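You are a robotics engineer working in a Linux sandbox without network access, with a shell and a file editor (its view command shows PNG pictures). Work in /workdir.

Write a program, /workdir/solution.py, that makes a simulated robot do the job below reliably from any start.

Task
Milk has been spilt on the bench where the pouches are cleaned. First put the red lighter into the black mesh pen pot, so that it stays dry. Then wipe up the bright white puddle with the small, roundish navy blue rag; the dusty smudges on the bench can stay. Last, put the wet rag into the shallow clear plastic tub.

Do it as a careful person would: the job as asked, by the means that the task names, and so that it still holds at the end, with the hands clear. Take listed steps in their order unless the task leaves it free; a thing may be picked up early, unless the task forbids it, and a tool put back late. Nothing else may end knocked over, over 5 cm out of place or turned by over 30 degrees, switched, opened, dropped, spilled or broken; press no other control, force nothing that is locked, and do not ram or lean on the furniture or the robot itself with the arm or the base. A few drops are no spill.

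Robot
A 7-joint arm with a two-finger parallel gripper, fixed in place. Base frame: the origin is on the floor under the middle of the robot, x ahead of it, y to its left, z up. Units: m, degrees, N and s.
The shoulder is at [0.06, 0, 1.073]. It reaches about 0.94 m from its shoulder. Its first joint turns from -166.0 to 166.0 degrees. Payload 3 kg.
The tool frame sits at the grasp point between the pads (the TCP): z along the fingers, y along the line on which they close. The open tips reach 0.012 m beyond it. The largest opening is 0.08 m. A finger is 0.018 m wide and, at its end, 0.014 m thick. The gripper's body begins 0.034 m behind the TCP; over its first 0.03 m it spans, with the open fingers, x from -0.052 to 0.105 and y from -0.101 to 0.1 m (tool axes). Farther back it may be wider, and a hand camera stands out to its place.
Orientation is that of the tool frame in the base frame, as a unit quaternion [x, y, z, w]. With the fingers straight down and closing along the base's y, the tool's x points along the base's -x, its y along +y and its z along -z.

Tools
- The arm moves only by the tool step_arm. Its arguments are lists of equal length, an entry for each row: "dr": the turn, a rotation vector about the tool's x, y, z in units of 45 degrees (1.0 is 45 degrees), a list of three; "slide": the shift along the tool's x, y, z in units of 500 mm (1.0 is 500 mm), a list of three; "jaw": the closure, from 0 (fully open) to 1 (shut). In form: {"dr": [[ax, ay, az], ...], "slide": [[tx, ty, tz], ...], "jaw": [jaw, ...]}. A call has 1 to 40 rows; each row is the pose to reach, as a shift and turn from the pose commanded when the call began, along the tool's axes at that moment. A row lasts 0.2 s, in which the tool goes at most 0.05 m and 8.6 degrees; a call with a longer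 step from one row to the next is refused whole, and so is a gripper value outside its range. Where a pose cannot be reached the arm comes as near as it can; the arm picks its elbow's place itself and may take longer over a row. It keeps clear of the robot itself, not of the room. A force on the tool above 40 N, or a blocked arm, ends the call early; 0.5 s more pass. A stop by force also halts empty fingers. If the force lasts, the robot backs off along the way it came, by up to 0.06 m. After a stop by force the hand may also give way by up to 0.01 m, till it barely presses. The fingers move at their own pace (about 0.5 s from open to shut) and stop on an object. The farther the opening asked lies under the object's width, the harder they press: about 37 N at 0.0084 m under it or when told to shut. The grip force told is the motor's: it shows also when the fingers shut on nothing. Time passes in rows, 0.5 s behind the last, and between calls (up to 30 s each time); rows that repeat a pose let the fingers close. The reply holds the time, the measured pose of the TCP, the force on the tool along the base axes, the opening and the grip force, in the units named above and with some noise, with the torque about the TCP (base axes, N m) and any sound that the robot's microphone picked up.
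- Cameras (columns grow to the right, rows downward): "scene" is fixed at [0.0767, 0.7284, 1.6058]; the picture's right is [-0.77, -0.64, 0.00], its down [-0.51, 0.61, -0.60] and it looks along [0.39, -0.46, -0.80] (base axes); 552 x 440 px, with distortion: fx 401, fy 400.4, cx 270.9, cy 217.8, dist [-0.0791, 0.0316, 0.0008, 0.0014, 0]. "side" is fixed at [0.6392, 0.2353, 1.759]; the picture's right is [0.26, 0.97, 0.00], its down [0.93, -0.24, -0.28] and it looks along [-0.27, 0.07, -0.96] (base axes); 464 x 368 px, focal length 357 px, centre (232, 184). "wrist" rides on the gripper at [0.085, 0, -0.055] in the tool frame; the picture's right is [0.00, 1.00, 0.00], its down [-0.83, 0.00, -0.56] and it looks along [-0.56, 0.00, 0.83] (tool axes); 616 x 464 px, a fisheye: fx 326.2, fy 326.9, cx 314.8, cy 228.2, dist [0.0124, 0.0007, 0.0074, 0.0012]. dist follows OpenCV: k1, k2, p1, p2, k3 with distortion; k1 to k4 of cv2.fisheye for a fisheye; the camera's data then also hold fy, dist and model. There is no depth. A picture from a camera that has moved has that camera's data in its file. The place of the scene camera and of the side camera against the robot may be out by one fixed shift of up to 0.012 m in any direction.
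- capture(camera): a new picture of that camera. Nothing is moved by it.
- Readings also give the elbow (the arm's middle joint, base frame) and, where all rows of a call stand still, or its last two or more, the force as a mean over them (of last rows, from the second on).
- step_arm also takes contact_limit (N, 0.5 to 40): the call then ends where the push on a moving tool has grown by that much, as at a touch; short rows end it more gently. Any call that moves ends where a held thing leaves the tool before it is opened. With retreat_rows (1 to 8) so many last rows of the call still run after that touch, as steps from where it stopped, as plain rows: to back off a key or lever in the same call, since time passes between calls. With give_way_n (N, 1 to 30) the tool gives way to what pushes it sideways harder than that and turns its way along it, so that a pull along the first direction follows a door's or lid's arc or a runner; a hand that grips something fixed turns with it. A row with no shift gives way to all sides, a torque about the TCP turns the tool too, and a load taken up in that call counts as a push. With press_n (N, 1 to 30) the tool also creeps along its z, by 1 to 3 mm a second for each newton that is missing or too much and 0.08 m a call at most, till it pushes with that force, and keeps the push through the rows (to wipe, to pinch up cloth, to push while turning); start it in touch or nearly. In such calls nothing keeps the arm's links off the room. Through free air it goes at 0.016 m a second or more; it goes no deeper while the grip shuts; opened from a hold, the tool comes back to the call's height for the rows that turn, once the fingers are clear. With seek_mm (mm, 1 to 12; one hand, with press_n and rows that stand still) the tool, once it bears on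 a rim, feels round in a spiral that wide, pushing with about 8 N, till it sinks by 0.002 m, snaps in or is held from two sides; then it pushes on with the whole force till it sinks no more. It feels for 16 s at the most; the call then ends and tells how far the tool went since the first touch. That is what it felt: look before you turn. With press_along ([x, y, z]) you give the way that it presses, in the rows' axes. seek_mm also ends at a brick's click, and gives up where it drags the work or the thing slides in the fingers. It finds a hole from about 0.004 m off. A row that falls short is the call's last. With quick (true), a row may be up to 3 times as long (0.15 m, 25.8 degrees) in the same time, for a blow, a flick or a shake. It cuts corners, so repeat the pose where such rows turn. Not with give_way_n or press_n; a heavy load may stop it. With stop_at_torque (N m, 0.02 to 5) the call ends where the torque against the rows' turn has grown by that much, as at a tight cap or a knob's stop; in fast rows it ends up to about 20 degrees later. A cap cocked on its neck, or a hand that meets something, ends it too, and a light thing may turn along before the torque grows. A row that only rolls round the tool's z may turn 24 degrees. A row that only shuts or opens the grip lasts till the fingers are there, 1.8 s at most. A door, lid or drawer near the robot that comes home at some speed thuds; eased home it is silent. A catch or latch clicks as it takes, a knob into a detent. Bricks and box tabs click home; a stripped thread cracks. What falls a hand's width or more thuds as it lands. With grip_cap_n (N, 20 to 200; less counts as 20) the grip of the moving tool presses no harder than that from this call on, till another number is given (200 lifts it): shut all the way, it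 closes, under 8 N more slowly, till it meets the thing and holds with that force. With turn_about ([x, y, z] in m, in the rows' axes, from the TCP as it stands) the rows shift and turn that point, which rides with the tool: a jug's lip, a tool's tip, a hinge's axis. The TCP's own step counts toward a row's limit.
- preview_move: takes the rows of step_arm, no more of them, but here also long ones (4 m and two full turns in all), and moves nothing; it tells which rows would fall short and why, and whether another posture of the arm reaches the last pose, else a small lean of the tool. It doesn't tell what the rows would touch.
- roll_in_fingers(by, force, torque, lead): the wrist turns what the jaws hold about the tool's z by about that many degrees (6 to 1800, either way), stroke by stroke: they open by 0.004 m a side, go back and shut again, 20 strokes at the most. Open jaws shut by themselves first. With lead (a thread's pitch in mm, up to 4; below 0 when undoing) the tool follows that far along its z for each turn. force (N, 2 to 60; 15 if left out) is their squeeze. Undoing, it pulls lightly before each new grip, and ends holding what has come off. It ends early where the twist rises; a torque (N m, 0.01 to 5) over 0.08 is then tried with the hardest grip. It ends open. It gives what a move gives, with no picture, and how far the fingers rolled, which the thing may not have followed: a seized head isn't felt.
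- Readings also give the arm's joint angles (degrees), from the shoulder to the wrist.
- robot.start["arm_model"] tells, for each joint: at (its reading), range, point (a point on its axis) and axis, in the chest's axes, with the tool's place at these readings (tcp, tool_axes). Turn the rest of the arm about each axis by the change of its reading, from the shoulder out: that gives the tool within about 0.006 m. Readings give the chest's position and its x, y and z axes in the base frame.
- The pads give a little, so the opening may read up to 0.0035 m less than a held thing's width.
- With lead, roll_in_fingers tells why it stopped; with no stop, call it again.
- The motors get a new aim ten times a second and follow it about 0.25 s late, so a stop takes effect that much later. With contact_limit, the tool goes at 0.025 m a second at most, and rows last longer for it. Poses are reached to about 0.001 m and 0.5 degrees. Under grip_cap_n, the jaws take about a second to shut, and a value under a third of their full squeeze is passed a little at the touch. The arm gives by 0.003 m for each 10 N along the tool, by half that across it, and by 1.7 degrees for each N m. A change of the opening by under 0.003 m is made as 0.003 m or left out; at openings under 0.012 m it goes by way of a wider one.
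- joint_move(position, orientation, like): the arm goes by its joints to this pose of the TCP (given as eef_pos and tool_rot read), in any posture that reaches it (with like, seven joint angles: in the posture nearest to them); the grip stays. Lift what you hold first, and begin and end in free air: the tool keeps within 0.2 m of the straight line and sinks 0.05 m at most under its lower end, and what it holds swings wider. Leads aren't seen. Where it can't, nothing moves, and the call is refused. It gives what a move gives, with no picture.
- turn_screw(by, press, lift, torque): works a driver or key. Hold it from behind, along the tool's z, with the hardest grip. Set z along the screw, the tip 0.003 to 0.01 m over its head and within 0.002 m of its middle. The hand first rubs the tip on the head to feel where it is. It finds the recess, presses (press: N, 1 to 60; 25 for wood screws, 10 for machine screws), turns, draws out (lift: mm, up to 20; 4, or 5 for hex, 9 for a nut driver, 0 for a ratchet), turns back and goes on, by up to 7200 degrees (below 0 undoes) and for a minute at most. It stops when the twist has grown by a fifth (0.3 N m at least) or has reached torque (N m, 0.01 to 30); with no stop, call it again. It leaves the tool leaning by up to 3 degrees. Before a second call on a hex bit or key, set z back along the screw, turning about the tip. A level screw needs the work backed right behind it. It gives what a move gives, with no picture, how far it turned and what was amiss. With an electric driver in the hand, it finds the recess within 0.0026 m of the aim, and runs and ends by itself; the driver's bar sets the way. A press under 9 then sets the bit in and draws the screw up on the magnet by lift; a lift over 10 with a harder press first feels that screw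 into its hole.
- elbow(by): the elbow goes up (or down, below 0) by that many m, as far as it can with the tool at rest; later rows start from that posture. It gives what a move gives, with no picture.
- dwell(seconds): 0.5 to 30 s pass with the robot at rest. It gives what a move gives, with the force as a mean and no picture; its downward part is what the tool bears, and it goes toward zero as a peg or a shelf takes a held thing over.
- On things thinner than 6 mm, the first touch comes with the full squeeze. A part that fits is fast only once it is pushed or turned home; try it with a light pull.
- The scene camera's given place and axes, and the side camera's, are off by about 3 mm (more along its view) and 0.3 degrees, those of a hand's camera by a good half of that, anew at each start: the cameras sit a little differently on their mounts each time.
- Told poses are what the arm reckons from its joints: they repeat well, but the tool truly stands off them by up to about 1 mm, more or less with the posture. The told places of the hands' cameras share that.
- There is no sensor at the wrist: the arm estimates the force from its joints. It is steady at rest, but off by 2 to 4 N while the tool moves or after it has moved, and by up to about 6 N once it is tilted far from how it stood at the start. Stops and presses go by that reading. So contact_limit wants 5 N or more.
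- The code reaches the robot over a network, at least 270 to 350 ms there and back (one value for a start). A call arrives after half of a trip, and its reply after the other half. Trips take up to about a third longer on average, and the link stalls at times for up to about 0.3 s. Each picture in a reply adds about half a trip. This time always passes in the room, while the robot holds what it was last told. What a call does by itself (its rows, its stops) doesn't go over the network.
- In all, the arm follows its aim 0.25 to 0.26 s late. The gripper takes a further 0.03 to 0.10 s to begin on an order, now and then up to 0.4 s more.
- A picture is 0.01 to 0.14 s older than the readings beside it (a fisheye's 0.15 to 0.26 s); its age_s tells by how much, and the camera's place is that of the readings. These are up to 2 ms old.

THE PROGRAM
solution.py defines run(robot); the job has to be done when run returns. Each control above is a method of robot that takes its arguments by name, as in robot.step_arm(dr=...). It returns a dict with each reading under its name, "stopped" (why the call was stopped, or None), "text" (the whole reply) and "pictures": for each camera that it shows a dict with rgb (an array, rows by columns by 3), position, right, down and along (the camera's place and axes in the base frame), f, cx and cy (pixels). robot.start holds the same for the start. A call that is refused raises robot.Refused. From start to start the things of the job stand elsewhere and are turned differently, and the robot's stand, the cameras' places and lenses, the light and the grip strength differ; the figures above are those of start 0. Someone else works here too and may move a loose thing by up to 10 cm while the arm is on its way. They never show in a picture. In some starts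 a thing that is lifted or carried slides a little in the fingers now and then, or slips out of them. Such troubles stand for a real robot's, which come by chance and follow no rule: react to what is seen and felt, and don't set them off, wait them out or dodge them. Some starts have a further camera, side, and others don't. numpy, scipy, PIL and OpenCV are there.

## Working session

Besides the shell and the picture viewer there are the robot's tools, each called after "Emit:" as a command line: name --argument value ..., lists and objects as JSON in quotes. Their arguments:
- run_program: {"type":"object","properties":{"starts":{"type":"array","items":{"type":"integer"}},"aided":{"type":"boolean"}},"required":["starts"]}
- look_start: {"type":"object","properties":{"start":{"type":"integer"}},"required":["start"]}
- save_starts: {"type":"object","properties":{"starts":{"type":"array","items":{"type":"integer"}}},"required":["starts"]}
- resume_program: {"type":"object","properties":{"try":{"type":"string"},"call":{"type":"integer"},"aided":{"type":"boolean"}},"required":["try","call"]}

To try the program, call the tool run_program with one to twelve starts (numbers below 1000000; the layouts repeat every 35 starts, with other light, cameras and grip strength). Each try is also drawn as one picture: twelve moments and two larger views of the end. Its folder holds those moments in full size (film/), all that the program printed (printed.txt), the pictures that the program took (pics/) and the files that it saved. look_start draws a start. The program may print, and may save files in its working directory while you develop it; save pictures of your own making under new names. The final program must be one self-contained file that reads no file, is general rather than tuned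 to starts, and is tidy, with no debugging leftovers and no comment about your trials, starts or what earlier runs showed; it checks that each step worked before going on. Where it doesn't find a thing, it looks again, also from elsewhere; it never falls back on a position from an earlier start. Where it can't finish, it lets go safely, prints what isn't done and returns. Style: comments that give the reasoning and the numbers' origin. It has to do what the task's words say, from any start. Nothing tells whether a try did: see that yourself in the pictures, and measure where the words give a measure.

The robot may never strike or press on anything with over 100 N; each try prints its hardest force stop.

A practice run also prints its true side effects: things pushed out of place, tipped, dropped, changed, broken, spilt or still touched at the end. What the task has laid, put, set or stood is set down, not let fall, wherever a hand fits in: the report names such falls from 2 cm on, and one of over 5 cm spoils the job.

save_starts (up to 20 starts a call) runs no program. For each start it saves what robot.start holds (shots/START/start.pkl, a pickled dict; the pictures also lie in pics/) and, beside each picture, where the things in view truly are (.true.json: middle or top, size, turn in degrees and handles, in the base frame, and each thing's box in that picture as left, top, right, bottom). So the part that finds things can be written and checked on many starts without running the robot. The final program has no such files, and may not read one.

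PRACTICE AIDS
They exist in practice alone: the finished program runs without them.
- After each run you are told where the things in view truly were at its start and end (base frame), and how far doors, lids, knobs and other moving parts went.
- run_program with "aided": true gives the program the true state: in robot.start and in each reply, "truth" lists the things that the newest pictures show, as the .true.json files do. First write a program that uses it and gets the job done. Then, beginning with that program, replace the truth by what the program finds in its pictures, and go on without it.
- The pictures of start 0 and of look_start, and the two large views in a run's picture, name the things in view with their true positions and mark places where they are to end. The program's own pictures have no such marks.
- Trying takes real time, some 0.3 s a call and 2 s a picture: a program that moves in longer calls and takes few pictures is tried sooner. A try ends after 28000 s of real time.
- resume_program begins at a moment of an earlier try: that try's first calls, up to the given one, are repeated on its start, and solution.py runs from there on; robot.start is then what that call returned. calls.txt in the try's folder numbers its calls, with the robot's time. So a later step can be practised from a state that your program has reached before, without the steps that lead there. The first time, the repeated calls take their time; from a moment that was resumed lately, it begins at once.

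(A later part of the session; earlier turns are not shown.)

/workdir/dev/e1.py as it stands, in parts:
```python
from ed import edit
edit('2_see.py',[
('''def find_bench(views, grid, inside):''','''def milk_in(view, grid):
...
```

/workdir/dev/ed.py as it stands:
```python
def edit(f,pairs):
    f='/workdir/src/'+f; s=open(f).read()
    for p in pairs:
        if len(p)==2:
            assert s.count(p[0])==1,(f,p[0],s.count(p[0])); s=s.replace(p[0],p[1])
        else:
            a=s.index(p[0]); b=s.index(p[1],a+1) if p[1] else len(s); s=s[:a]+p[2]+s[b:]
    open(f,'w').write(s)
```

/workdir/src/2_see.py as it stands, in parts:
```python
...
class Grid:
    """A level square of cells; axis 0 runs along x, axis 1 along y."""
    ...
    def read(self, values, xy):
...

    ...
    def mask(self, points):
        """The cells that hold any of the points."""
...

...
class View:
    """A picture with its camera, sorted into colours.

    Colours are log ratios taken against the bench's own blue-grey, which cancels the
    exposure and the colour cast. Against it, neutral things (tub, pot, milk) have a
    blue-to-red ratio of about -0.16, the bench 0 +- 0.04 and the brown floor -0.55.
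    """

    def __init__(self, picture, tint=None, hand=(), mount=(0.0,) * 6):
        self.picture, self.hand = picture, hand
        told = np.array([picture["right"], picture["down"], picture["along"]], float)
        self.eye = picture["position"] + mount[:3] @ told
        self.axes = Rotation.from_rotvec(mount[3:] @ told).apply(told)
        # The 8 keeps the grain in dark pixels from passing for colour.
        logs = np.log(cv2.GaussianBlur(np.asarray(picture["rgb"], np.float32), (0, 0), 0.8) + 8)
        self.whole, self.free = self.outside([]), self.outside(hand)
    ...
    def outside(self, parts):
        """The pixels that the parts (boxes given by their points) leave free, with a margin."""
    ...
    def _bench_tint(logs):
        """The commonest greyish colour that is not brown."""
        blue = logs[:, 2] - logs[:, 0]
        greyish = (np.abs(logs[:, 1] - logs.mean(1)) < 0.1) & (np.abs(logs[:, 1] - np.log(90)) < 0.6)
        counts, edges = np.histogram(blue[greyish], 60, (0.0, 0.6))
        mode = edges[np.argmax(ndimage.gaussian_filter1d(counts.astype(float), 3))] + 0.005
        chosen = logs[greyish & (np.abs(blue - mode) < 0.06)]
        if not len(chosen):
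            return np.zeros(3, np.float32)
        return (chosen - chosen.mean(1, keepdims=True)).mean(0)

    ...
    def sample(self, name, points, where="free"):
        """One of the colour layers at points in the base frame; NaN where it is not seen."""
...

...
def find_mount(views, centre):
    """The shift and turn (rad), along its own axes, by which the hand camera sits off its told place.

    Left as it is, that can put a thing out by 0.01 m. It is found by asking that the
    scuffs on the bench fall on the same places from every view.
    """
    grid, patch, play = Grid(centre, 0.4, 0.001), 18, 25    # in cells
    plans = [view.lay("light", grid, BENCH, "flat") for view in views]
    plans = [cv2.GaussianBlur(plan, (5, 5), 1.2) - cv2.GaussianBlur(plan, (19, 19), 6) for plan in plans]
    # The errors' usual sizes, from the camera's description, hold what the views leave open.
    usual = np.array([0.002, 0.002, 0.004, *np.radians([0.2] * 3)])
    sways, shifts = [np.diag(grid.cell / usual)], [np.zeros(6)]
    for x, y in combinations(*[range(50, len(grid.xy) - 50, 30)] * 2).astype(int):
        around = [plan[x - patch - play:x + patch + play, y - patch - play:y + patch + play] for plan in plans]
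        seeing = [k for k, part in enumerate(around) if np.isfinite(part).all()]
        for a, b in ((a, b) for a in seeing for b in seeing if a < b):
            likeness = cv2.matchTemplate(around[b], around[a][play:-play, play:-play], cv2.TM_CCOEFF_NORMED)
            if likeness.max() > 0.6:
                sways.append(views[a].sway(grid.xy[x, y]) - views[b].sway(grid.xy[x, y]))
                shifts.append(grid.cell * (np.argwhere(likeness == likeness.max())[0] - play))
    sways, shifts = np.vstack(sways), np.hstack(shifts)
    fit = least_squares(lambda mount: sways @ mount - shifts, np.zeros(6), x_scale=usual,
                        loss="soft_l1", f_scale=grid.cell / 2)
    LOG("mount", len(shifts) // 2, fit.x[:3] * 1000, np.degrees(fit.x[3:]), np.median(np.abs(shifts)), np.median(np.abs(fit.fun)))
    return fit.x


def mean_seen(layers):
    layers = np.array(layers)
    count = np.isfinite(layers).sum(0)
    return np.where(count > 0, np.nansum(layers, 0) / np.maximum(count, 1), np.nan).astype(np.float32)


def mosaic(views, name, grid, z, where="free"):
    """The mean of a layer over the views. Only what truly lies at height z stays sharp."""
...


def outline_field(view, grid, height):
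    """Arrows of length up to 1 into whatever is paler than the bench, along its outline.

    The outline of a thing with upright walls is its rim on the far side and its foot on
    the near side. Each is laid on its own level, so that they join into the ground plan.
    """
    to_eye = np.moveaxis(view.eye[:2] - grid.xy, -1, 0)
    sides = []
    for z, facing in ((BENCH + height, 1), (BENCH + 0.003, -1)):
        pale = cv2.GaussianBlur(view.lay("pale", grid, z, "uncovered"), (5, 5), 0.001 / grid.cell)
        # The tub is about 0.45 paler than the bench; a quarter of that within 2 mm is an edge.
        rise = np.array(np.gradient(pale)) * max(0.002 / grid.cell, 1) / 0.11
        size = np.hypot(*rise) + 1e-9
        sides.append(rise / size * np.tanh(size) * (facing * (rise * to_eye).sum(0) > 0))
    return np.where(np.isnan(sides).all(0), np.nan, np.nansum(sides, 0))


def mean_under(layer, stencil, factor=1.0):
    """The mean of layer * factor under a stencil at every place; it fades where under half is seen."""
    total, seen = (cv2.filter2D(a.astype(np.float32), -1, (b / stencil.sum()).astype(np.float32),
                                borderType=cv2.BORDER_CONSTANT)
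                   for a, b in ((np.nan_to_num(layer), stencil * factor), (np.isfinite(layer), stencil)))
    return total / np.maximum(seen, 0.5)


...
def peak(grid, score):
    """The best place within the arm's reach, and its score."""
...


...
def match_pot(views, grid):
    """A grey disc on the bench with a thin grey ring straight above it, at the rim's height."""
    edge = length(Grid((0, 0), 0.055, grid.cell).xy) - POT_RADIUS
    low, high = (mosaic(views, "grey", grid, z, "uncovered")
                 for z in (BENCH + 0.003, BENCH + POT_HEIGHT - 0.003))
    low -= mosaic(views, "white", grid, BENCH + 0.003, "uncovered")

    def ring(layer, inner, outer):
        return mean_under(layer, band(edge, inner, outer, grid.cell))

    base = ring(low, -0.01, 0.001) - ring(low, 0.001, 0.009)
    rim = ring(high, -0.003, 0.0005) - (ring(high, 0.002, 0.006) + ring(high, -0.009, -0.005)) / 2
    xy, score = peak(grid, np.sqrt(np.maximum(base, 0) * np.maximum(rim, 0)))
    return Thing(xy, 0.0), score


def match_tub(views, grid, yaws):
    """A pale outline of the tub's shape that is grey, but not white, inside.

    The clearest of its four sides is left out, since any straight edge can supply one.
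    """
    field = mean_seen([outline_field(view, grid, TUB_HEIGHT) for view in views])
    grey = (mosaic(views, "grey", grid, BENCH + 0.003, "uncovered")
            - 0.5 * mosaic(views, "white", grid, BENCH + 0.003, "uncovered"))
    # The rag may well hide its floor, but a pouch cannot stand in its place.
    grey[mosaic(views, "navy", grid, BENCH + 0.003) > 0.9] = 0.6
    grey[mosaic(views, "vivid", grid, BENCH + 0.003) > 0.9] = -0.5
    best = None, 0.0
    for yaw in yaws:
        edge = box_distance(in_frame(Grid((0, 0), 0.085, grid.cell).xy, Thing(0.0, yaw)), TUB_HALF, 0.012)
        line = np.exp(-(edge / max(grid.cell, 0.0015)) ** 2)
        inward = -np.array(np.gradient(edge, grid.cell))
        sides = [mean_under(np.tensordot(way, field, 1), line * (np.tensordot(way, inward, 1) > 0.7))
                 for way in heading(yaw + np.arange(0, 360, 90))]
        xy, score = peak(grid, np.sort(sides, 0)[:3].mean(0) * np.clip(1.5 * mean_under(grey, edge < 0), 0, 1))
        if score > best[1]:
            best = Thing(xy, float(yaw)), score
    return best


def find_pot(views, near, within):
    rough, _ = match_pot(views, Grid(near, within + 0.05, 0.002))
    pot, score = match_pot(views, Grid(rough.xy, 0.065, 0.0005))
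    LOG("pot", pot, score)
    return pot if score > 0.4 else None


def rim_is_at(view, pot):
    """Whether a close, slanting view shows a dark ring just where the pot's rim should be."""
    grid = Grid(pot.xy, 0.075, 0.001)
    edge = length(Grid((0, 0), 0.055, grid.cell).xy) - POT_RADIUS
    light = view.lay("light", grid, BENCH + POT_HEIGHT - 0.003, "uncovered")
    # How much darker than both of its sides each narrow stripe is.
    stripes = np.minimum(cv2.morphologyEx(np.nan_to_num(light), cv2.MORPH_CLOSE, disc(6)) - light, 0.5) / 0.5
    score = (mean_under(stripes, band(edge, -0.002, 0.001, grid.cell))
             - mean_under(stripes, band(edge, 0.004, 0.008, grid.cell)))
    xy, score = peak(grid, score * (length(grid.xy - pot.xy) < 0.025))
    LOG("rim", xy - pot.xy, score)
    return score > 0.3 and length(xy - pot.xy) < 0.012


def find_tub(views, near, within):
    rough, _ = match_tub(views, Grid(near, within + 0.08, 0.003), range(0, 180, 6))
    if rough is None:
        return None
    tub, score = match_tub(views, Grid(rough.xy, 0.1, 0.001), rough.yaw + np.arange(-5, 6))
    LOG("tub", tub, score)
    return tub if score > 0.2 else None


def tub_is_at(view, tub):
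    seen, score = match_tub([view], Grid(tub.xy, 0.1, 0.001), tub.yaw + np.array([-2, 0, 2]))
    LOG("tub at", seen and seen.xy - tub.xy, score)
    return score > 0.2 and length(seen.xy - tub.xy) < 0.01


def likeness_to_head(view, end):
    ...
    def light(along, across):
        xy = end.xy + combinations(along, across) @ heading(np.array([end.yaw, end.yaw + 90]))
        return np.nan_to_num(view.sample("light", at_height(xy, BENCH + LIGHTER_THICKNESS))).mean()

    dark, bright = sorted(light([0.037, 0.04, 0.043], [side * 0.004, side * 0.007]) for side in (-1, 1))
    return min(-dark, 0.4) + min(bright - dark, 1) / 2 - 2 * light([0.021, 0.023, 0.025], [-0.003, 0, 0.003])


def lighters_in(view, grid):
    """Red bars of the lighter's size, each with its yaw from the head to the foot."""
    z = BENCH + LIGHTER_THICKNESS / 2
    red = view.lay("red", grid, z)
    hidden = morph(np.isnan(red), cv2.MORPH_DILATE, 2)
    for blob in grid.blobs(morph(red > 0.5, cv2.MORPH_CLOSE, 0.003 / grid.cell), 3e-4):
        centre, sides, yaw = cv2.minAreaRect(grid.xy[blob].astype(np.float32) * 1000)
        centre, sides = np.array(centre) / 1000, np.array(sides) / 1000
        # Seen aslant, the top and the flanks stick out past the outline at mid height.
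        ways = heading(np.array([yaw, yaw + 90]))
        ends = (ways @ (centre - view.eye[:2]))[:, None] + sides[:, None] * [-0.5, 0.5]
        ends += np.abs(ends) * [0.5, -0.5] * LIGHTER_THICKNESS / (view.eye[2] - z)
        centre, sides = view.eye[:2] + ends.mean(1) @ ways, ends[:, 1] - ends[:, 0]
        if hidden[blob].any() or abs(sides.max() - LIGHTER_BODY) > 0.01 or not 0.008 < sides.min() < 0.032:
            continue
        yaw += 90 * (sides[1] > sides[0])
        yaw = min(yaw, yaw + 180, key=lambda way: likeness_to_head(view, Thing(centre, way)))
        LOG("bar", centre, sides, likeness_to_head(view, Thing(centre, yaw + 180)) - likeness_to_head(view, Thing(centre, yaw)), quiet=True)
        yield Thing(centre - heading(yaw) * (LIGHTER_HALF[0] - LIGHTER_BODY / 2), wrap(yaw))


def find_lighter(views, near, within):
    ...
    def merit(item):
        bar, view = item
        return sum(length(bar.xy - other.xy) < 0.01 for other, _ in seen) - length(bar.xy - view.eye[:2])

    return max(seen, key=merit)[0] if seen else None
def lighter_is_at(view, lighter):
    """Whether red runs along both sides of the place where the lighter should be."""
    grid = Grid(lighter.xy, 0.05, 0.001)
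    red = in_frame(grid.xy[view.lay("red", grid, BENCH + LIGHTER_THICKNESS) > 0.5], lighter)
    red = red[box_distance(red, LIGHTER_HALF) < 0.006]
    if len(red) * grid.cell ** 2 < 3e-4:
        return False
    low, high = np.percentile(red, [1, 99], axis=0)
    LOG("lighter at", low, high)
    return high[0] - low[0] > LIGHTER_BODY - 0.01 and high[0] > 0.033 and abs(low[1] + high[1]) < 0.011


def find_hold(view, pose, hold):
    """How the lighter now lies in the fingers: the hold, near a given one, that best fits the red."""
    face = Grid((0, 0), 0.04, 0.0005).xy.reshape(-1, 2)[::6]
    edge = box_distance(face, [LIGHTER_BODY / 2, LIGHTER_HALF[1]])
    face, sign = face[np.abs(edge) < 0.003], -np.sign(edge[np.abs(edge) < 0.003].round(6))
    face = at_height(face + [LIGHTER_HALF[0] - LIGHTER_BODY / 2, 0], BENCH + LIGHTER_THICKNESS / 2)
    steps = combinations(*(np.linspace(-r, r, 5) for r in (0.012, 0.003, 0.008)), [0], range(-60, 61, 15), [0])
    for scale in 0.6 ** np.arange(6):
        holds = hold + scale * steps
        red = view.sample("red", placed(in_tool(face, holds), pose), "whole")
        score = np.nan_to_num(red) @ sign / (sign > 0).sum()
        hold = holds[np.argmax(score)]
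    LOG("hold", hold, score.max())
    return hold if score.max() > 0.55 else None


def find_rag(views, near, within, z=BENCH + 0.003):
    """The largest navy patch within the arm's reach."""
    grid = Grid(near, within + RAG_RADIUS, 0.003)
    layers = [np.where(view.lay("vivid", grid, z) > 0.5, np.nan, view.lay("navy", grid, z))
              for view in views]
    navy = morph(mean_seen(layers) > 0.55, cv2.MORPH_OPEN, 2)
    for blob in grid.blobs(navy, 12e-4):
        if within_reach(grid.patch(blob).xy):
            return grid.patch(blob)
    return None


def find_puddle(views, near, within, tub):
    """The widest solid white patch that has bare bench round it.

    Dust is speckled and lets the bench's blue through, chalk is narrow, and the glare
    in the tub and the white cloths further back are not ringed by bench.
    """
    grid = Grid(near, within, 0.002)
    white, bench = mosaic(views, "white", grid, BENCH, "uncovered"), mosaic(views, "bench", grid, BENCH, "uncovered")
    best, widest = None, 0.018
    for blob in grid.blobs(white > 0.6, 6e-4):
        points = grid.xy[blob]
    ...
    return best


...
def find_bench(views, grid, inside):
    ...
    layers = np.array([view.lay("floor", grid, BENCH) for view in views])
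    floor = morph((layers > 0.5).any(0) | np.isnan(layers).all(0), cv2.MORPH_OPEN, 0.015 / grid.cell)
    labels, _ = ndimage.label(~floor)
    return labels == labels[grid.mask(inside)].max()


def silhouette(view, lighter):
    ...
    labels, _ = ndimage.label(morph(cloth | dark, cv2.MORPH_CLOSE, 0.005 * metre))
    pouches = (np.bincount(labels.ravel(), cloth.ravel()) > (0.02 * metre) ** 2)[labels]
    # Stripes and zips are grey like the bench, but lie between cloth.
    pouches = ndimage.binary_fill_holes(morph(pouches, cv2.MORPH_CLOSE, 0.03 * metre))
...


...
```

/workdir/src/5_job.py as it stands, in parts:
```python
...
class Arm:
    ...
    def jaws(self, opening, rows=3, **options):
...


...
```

View /workdir/runs/018_start53/film.png

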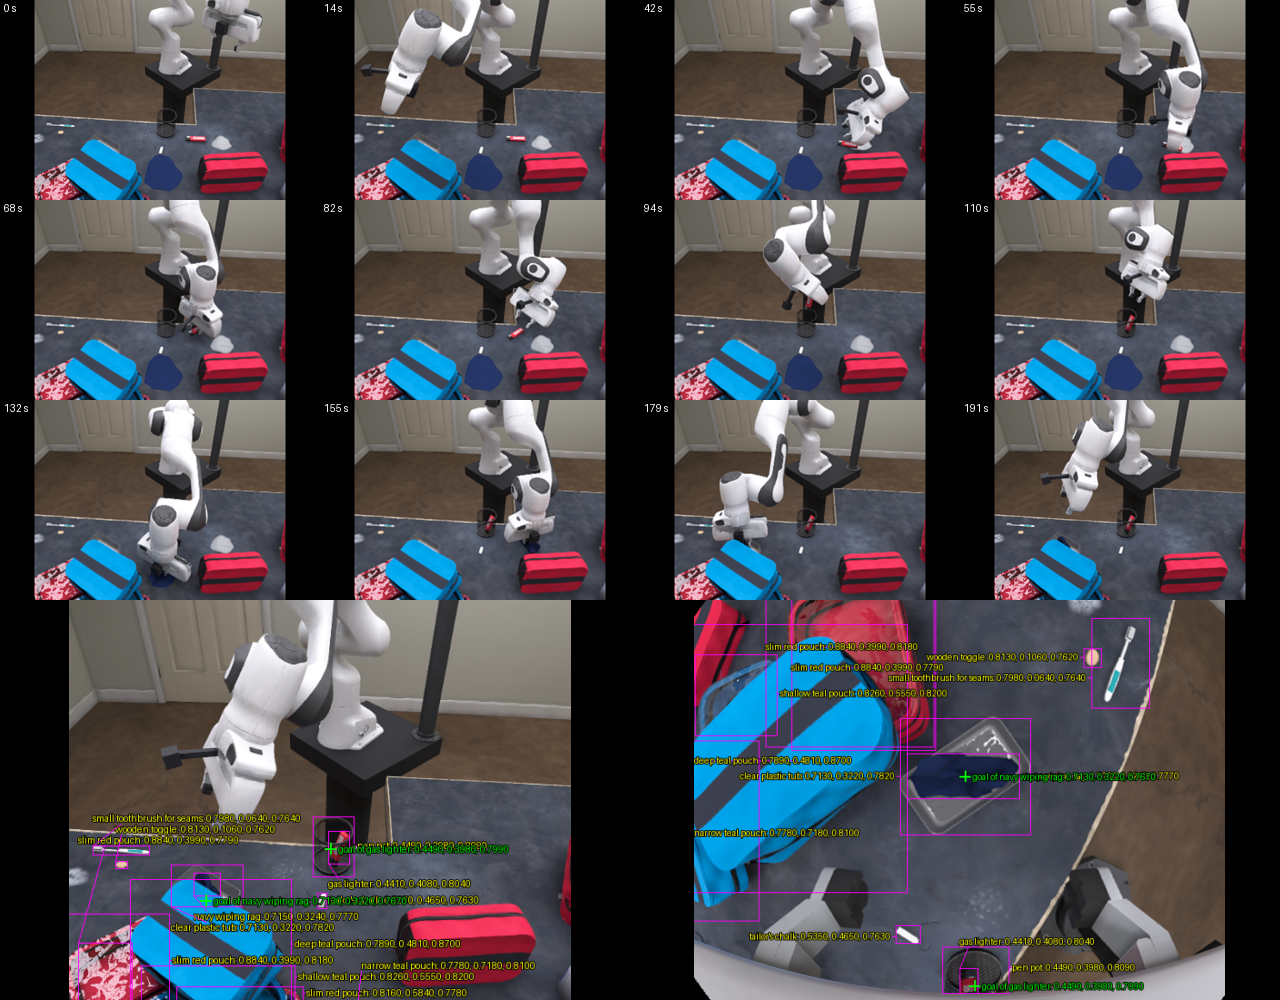

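```bash
cd /workdir && cp -r src dev/src_018 && cat > src/1_head.py <<'EOF'
"""Lighter into the pen pot, milk wiped up with the rag, rag into the tub.

The hand camera first surveys the bench. That gives the five things of the job and a
height map of everything else, against which the poses of the hand are checked. Each
thing is looked at again just before it is used, since it may have been moved, and each
step is checked in a new picture before the next one begins.

Units are m, degrees and N. A pose is (x, y, z, yaw, pitch, roll): with no pitch or roll
the fingers point down and the hand camera faces along yaw; a positive pitch raises the
camera's side of the hand, and roll leans the hand along the line of the jaws.

Poses are chosen from many candidates by a sum of costs. All costs share one scale: 1 is
a mild drawback (so a divisor tells how much of something counts as that), 4 is the very
limit of a gap or a joint, and what cannot be done costs infinitely much.
"""
from collections import namedtuple
from contextlib import suppress

import cv2
import numpy as np
from scipy import ndimage
from scipy.optimize import least_squares
from scipy.spatial.transform import Rotation

# The measured height of the bench and sizes of the things; HALF is half of length and width.
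BENCH = 0.760
LIGHTER_HALF, LIGHTER_THICKNESS = np.array([0.0405, 0.0115]), 0.012
LIGHTER_BODY = 0.066                    # the red part; the rest is the head with the gas key
POT_RADIUS, POT_HEIGHT = 0.040, 0.098
TUB_HALF, TUB_HEIGHT, TUB_CORNER = np.array([0.065, 0.0375]), 0.045, 0.012
RAG_RADIUS = 0.075
LOW = BENCH + 0.003                     # the floors of the pot and the tub, and the flat rag's top
RIM = BENCH + POT_HEIGHT - 0.003        # the middle of the pot's rim

# The robot, from its description and its arm model.
SHOULDER = np.array([0.06, 0.0, 1.073])
UPPER_ARM, FOREARM = 0.3266, 0.3928     # shoulder to elbow, elbow to wrist
FOREARM_KINK = 12.1                     # joint 5's axis misses the elbow by this angle
WRIST_BACK, WRIST_ASIDE = 0.207, 0.088  # the wrist's centre from the TCP, along and across z
REACH = 0.88                            # with the hand leaning by no more than 30 degrees
EASY_REACH = 0.75                       # with the hand nearly upright
OPENING, TIP, FINGER_HALF, FINGER_THICKNESS = 0.08, 0.012, 0.009, 0.014
CAMERA_PLACE, CAMERA_AXIS = np.array([0.085, 0.0, -0.055]), np.array([-0.56, 0.0, 0.83])
UP = np.array([0.0, 0.0, 1.0, 0.0, 0.0, 0.0])

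Thing = namedtuple("Thing", "xy yaw")
Patch = namedtuple("Patch", "xy points")


class Setback(Exception):
    """A step did not work; the message says what was seen or felt."""


def heading(angle):
    """Unit vector(s) in the bench's plane."""
    return np.stack([np.cos(np.radians(angle)), np.sin(np.radians(angle))], -1)


def bearing(p):
    """The direction in which points or poses lie from the shoulder."""
    return np.degrees(np.arctan2(p[..., 1] - SHOULDER[1], p[..., 0] - SHOULDER[0]))


def wrap(angle, period=360):
    return (angle + period / 2) % period - period / 2


def length(v):
    return np.linalg.norm(v, axis=-1)


def unit(v):
    return v / np.maximum(length(v), 1e-9)[..., None]


def within_reach(xy):
    """The ring between the robot's own stand and its full stretch."""
    distance = length(xy - SHOULDER[:2])
    return (0.35 < distance) & (distance < REACH)


def at_height(xy, z):
    xy = np.asarray(xy, float)
    return np.concatenate([xy, np.full(xy.shape[:-1] + (1,), z)], -1)


def in_frame(xy, thing):
    """Points as (along, across) a thing."""
    return (xy - thing.xy) @ np.stack([heading(thing.yaw), heading(thing.yaw + 90)], 1)


def box_distance(uv, half, corner=0.0):
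    """Signed distance from a rectangle with rounded corners."""
    q = np.abs(uv) - half + corner
    return length(np.maximum(q, 0)) + np.minimum(q.max(-1), 0) - corner


def combinations(*values):
    """One row for each combination of the values."""
    return np.stack(np.meshgrid(*values, indexing="ij"), -1).reshape(-1, len(values)).astype(float)


def disc(radius):
    return cv2.getStructuringElement(cv2.MORPH_ELLIPSE, (2 * int(radius) + 1,) * 2)


def morph(mask, operation, radius):
    return cv2.morphologyEx(mask.astype(np.uint8), operation, disc(radius)) > 0
EOF
cd dev && cat > e2.py <<'EOF'
from ed import edit
edit('2_see.py',[
('''    blue-to-red ratio of about -0.16, the bench 0 +- 0.04 and the brown floor -0.55.
    """
''','''    blue-to-red ratio of about -0.16, the bench 0 +- 0.04 and the brown floor -0.55. The
    limits below lie about midway between the colours that they part.

    A layer is read only where it counts: in the whole picture, where it is free of the
    hand, where it is also uncovered by cloth, or where all that shows lies flat on the bench.
    """
'''),
('''        greyish = (np.abs(logs[:, 1] - logs.mean(1)) < 0.1) & (np.abs(logs[:, 1] - np.log(90)) < 0.6)
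''','''        greyish = np.abs(logs[:, 1] - logs.mean(1)) < 0.1
        greyish &= np.abs(logs[:, 1] - np.log(90)) < 0.6    # neither black nor white
'''),
('''    """The shift and turn (rad), along its own axes, by which the hand camera sits off its told place.

    Left as it is, that can put a thing out by 0.01 m. It is found by asking that the
    scuffs on the bench fall on the same places from every view.
''','''    """The shift and turn (rad), in its own axes, by which the hand camera sits off its told place.

    It is found by asking that the scuffs on the bench fall on the same places from every view.
'''),
('''    plans = [cv2.GaussianBlur(plan, (5, 5), 1.2) - cv2.GaussianBlur(plan, (19, 19), 6) for plan in plans]
''','''    # Grain is finer than the scuffs, and the arm's shadow is softer.
    plans = [cv2.GaussianBlur(plan, (5, 5), 1.2) - cv2.GaussianBlur(plan, (19, 19), 6)
             for plan in plans]
'''),
('''        around = [plan[x - patch - play''','''            if likeness.max()''','''        around = [plan[x - patch - play:x + patch + play, y - patch - play:y + patch + play]
                  for plan in plans]
        seeing = [k for k, part in enumerate(around) if np.isfinite(part).all()]
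        for a, b in ((a, b) for a in seeing for b in seeing if a < b):
            likeness = cv2.matchTemplate(around[b], around[a][play:-play, play:-play],
                                         cv2.TM_CCOEFF_NORMED)
'''),
('''    return np.where(count > 0, np.nansum(layers, 0) / np.maximum(count, 1), np.nan).astype(np.float32)
''','''    return (np.nansum(layers, 0) / np.where(count, count, np.nan)).astype(np.float32)
'''),
('''"""The mean of layer * factor under a stencil at every place; it fades where under half is seen."""''',
 '''"""The mean of a layer under a stencil at every place; it fades where under half is seen."""'''),
('def mean_under(layer, stencil, factor=1.0):','def mean_under(layer, stencil):'),
('''    total, seen = (cv2.filter2D''','''    return total /''','''    weights = (stencil / stencil.sum()).astype(np.float32)
    total, seen = (cv2.filter2D(a.astype(np.float32), -1, weights, borderType=cv2.BORDER_CONSTANT)
                   for a in (np.nan_to_num(layer), np.isfinite(layer)))
'''),
('''    low, high = (mosaic(views, "grey", grid, z, "uncovered")
                 for z in (BENCH + 0.003, BENCH + POT_HEIGHT - 0.003))
''','''    low, high = (mosaic(views, "grey", grid, z, "uncovered") for z in (LOW, RIM))
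'''),
('''        edge = box_distance(in_frame(Grid((0, 0), 0.085, grid.cell).xy, Thing(0.0, yaw)), TUB_HALF, 0.012)
''','''        uv = in_frame(Grid((0, 0), 0.085, grid.cell).xy, Thing(0.0, yaw))
        edge = box_distance(uv, TUB_HALF, TUB_CORNER)
'''),
('''        sides = [mean_under(np.tensordot''','''        if score > best[1]''','''        ways = heading(yaw + np.arange(0, 360, 90))
        sides = [mean_under(rise, line * (facing > 0.7)) for rise, facing
                 in zip(np.tensordot(ways, field, 1), np.tensordot(ways, inward, 1))]
        inside = np.clip(1.5 * mean_under(grey, edge < 0), 0, 1)
        xy, score = peak(grid, np.sort(sides, 0)[:3].mean(0) * inside)
'''),
('''def find_pot(views, near, within):
''','''def find_pot(views, near, within):
    """A coarse fit and a fine one. The see-through mesh scores about 0.6, the tub's end 0.3."""
'''),
('''    stripes = np.minimum(cv2.morphologyEx(np.nan_to_num(light), cv2.MORPH_CLOSE, disc(6)) - light, 0.5) / 0.5
''','''    stripes = cv2.morphologyEx(np.nan_to_num(light), cv2.MORPH_CLOSE, disc(6)) - light
    stripes = np.minimum(stripes / 0.5, 1)
'''),
('''def find_tub(views, near, within):
''','''def find_tub(views, near, within):
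    """A coarse fit and a fine one. A fifth of a full outline will do, as the walls are clear."""
'''),
('''def tub_is_at(view, tub):
''','''def tub_is_at(view, tub):
    """Whether the tub still stands where it stood, to within the play that the fingers have."""
'''),
('''        return np.nan_to_num(view.sample("light", at_height(xy, BENCH + LIGHTER_THICKNESS))).mean()
''','''def lighters_in''','''        return np.nan_to_num(view.sample("light", at_height(xy, BENCH + LIGHTER_THICKNESS))).mean()

    key, hood = sorted(light([0.037, 0.04, 0.043], [side * 0.004, side * 0.007])
                       for side in (-1, 1))
    label = light([0.021, 0.023, 0.025], [-0.003, 0, 0.003])
    return min(-key, 0.4) + min(hood - key, 1) / 2 - 2 * label


'''),
('''        if hidden[blob].any() or abs(sides.max() - LIGHTER_BODY) > 0.01 or not 0.008 < sides.min() < 0.032:
''','''        # It may lie flat or on its narrow side.
        fits = abs(sides.max() - LIGHTER_BODY) <= 0.01 and 0.008 < sides.min() < 0.032
        if hidden[blob].any() or not fits:
'''),
('''        return sum(length(bar.xy - other.xy) < 0.01 for other, _ in seen) - length(bar.xy - view.eye[:2])
''','''        votes = sum(length(bar.xy - other.xy) < 0.01 for other, _ in seen)
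        return votes - length(bar.xy - view.eye[:2])    # the steepest view is the truest
'''),
('''    return high[0] - low[0] > LIGHTER_BODY - 0.01 and high[0] > 0.033 and abs(low[1] + high[1]) < 0.011
''','''    # The foot has to reach the pads' middle, and the open jaws allow for 0.005 m sideways.
    return (high[0] - low[0] > LIGHTER_BODY - 0.01 and high[0] > 0.033
            and abs(low[1] + high[1]) / 2 < 0.0055)
'''),
('''    """How the lighter now lies in the fingers: the hold, near a given one, that best fits the red."""
''','''    """How the lighter now lies in the fingers, or None if under half of its outline fits.

    Holds round the given one are tried in ever finer steps, for red just inside the
    outline and none just outside. Between flat pads it can only slide and swing.
    """
'''),
('''    steps = combinations(*(np.linspace(-r, r, 5) for r in (0.012, 0.003, 0.008)), [0], range(-60, 61, 15), [0])
''','''    slides = [np.linspace(-most, most, 5) for most in (0.012, 0.003, 0.008)]
    steps = combinations(*slides, [0], range(-60, 61, 15), [0])
'''),
('''    """The largest navy patch within the arm's reach."""''','''    """The largest navy patch within reach, if it is at least a twelfth of the open rag."""'''),
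('''    white, bench = mosaic(views, "white", grid, BENCH, "uncovered"), mosaic(views, "bench", grid, BENCH, "uncovered")
    best, widest = None, 0.018
''','''    white, bench = (mosaic(views, name, grid, BENCH, "uncovered") for name in ("white", "bench"))
    best, widest = None, 0.018      # as an inner radius; the chalk's is half of that
'''),
('''    floor = morph((layers > 0.5).any(0) | np.isnan(layers).all(0), cv2.MORPH_OPEN, 0.015 / grid.cell)
    labels, _ = ndimage.label(~floor)
''','''    floor = (layers > 0.5).any(0) | np.isnan(layers).all(0)
    # Brown that is under 0.03 m wide is a wooden thing on the bench.
    labels, _ = ndimage.label(~morph(floor, cv2.MORPH_OPEN, 0.015 / grid.cell))
'''),
('''    pouches = (np.bincount(labels.ravel(), cloth.ravel()) > (0.02 * metre) ** 2)[labels]
''','''    pouches = (np.bincount(labels.ravel(), cloth.ravel()) > (0.02 * metre) ** 2)[labels]
'''),
])
f='/workdir/src/2_see.py'; s=open(f).read()
s=s.replace('BENCH + POT_HEIGHT - 0.003','RIM').replace('BENCH + 0.003','LOW'); open(f,'w').write(s)
EOF
python e2.py; awk 'length>100' ../src/[12]_*.py | grep -v LOG; grep -h '^   white' ../runs/018_start53/log.txt; grep -h '^   tub ' ../runs/018_*/log.txt | grep -v entry | sed 's/.* \([0-9.]\{4\}\)[0-9]*$/\1/' | tr '\n' ' '
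```

```text
   white [0.7514 0.9218] 286.04 0.020508915382438857
   white [0.3169 0.5997] 44.800000000000004 0.03399813961982727
   white [0.333  0.9204] 42.76 0.015615444778542079
   white [0.3312 1.023 ] 36.6 0.009233139537822
   white [0.9315 1.077 ] 31.16 0.0007469054460525513
   white [0.9142 0.0696] 22.080000000000002 0.01216552506059644
   white [0.9189 1.0097] 14.76 0.0003584128023038887
   white [0.8157 0.0449] 6.36 0.005230303191627815
   white [0.9731 0.9319] 6.0 6.265537832790935e-05
0.67 0.73 0.79 0.44 0.32 0.54 0.74 0.45 0.77 0.73 0.56 0.76 0.61 0.49 0.69 0.72 0.41 0.76 0.66 0.37 0.79 0.53 0.45 0.73 0.70 0.50 0.79 0.57 0.28 0.71 0.72 0.68 0.79 0.49 0.23 0.51 
```

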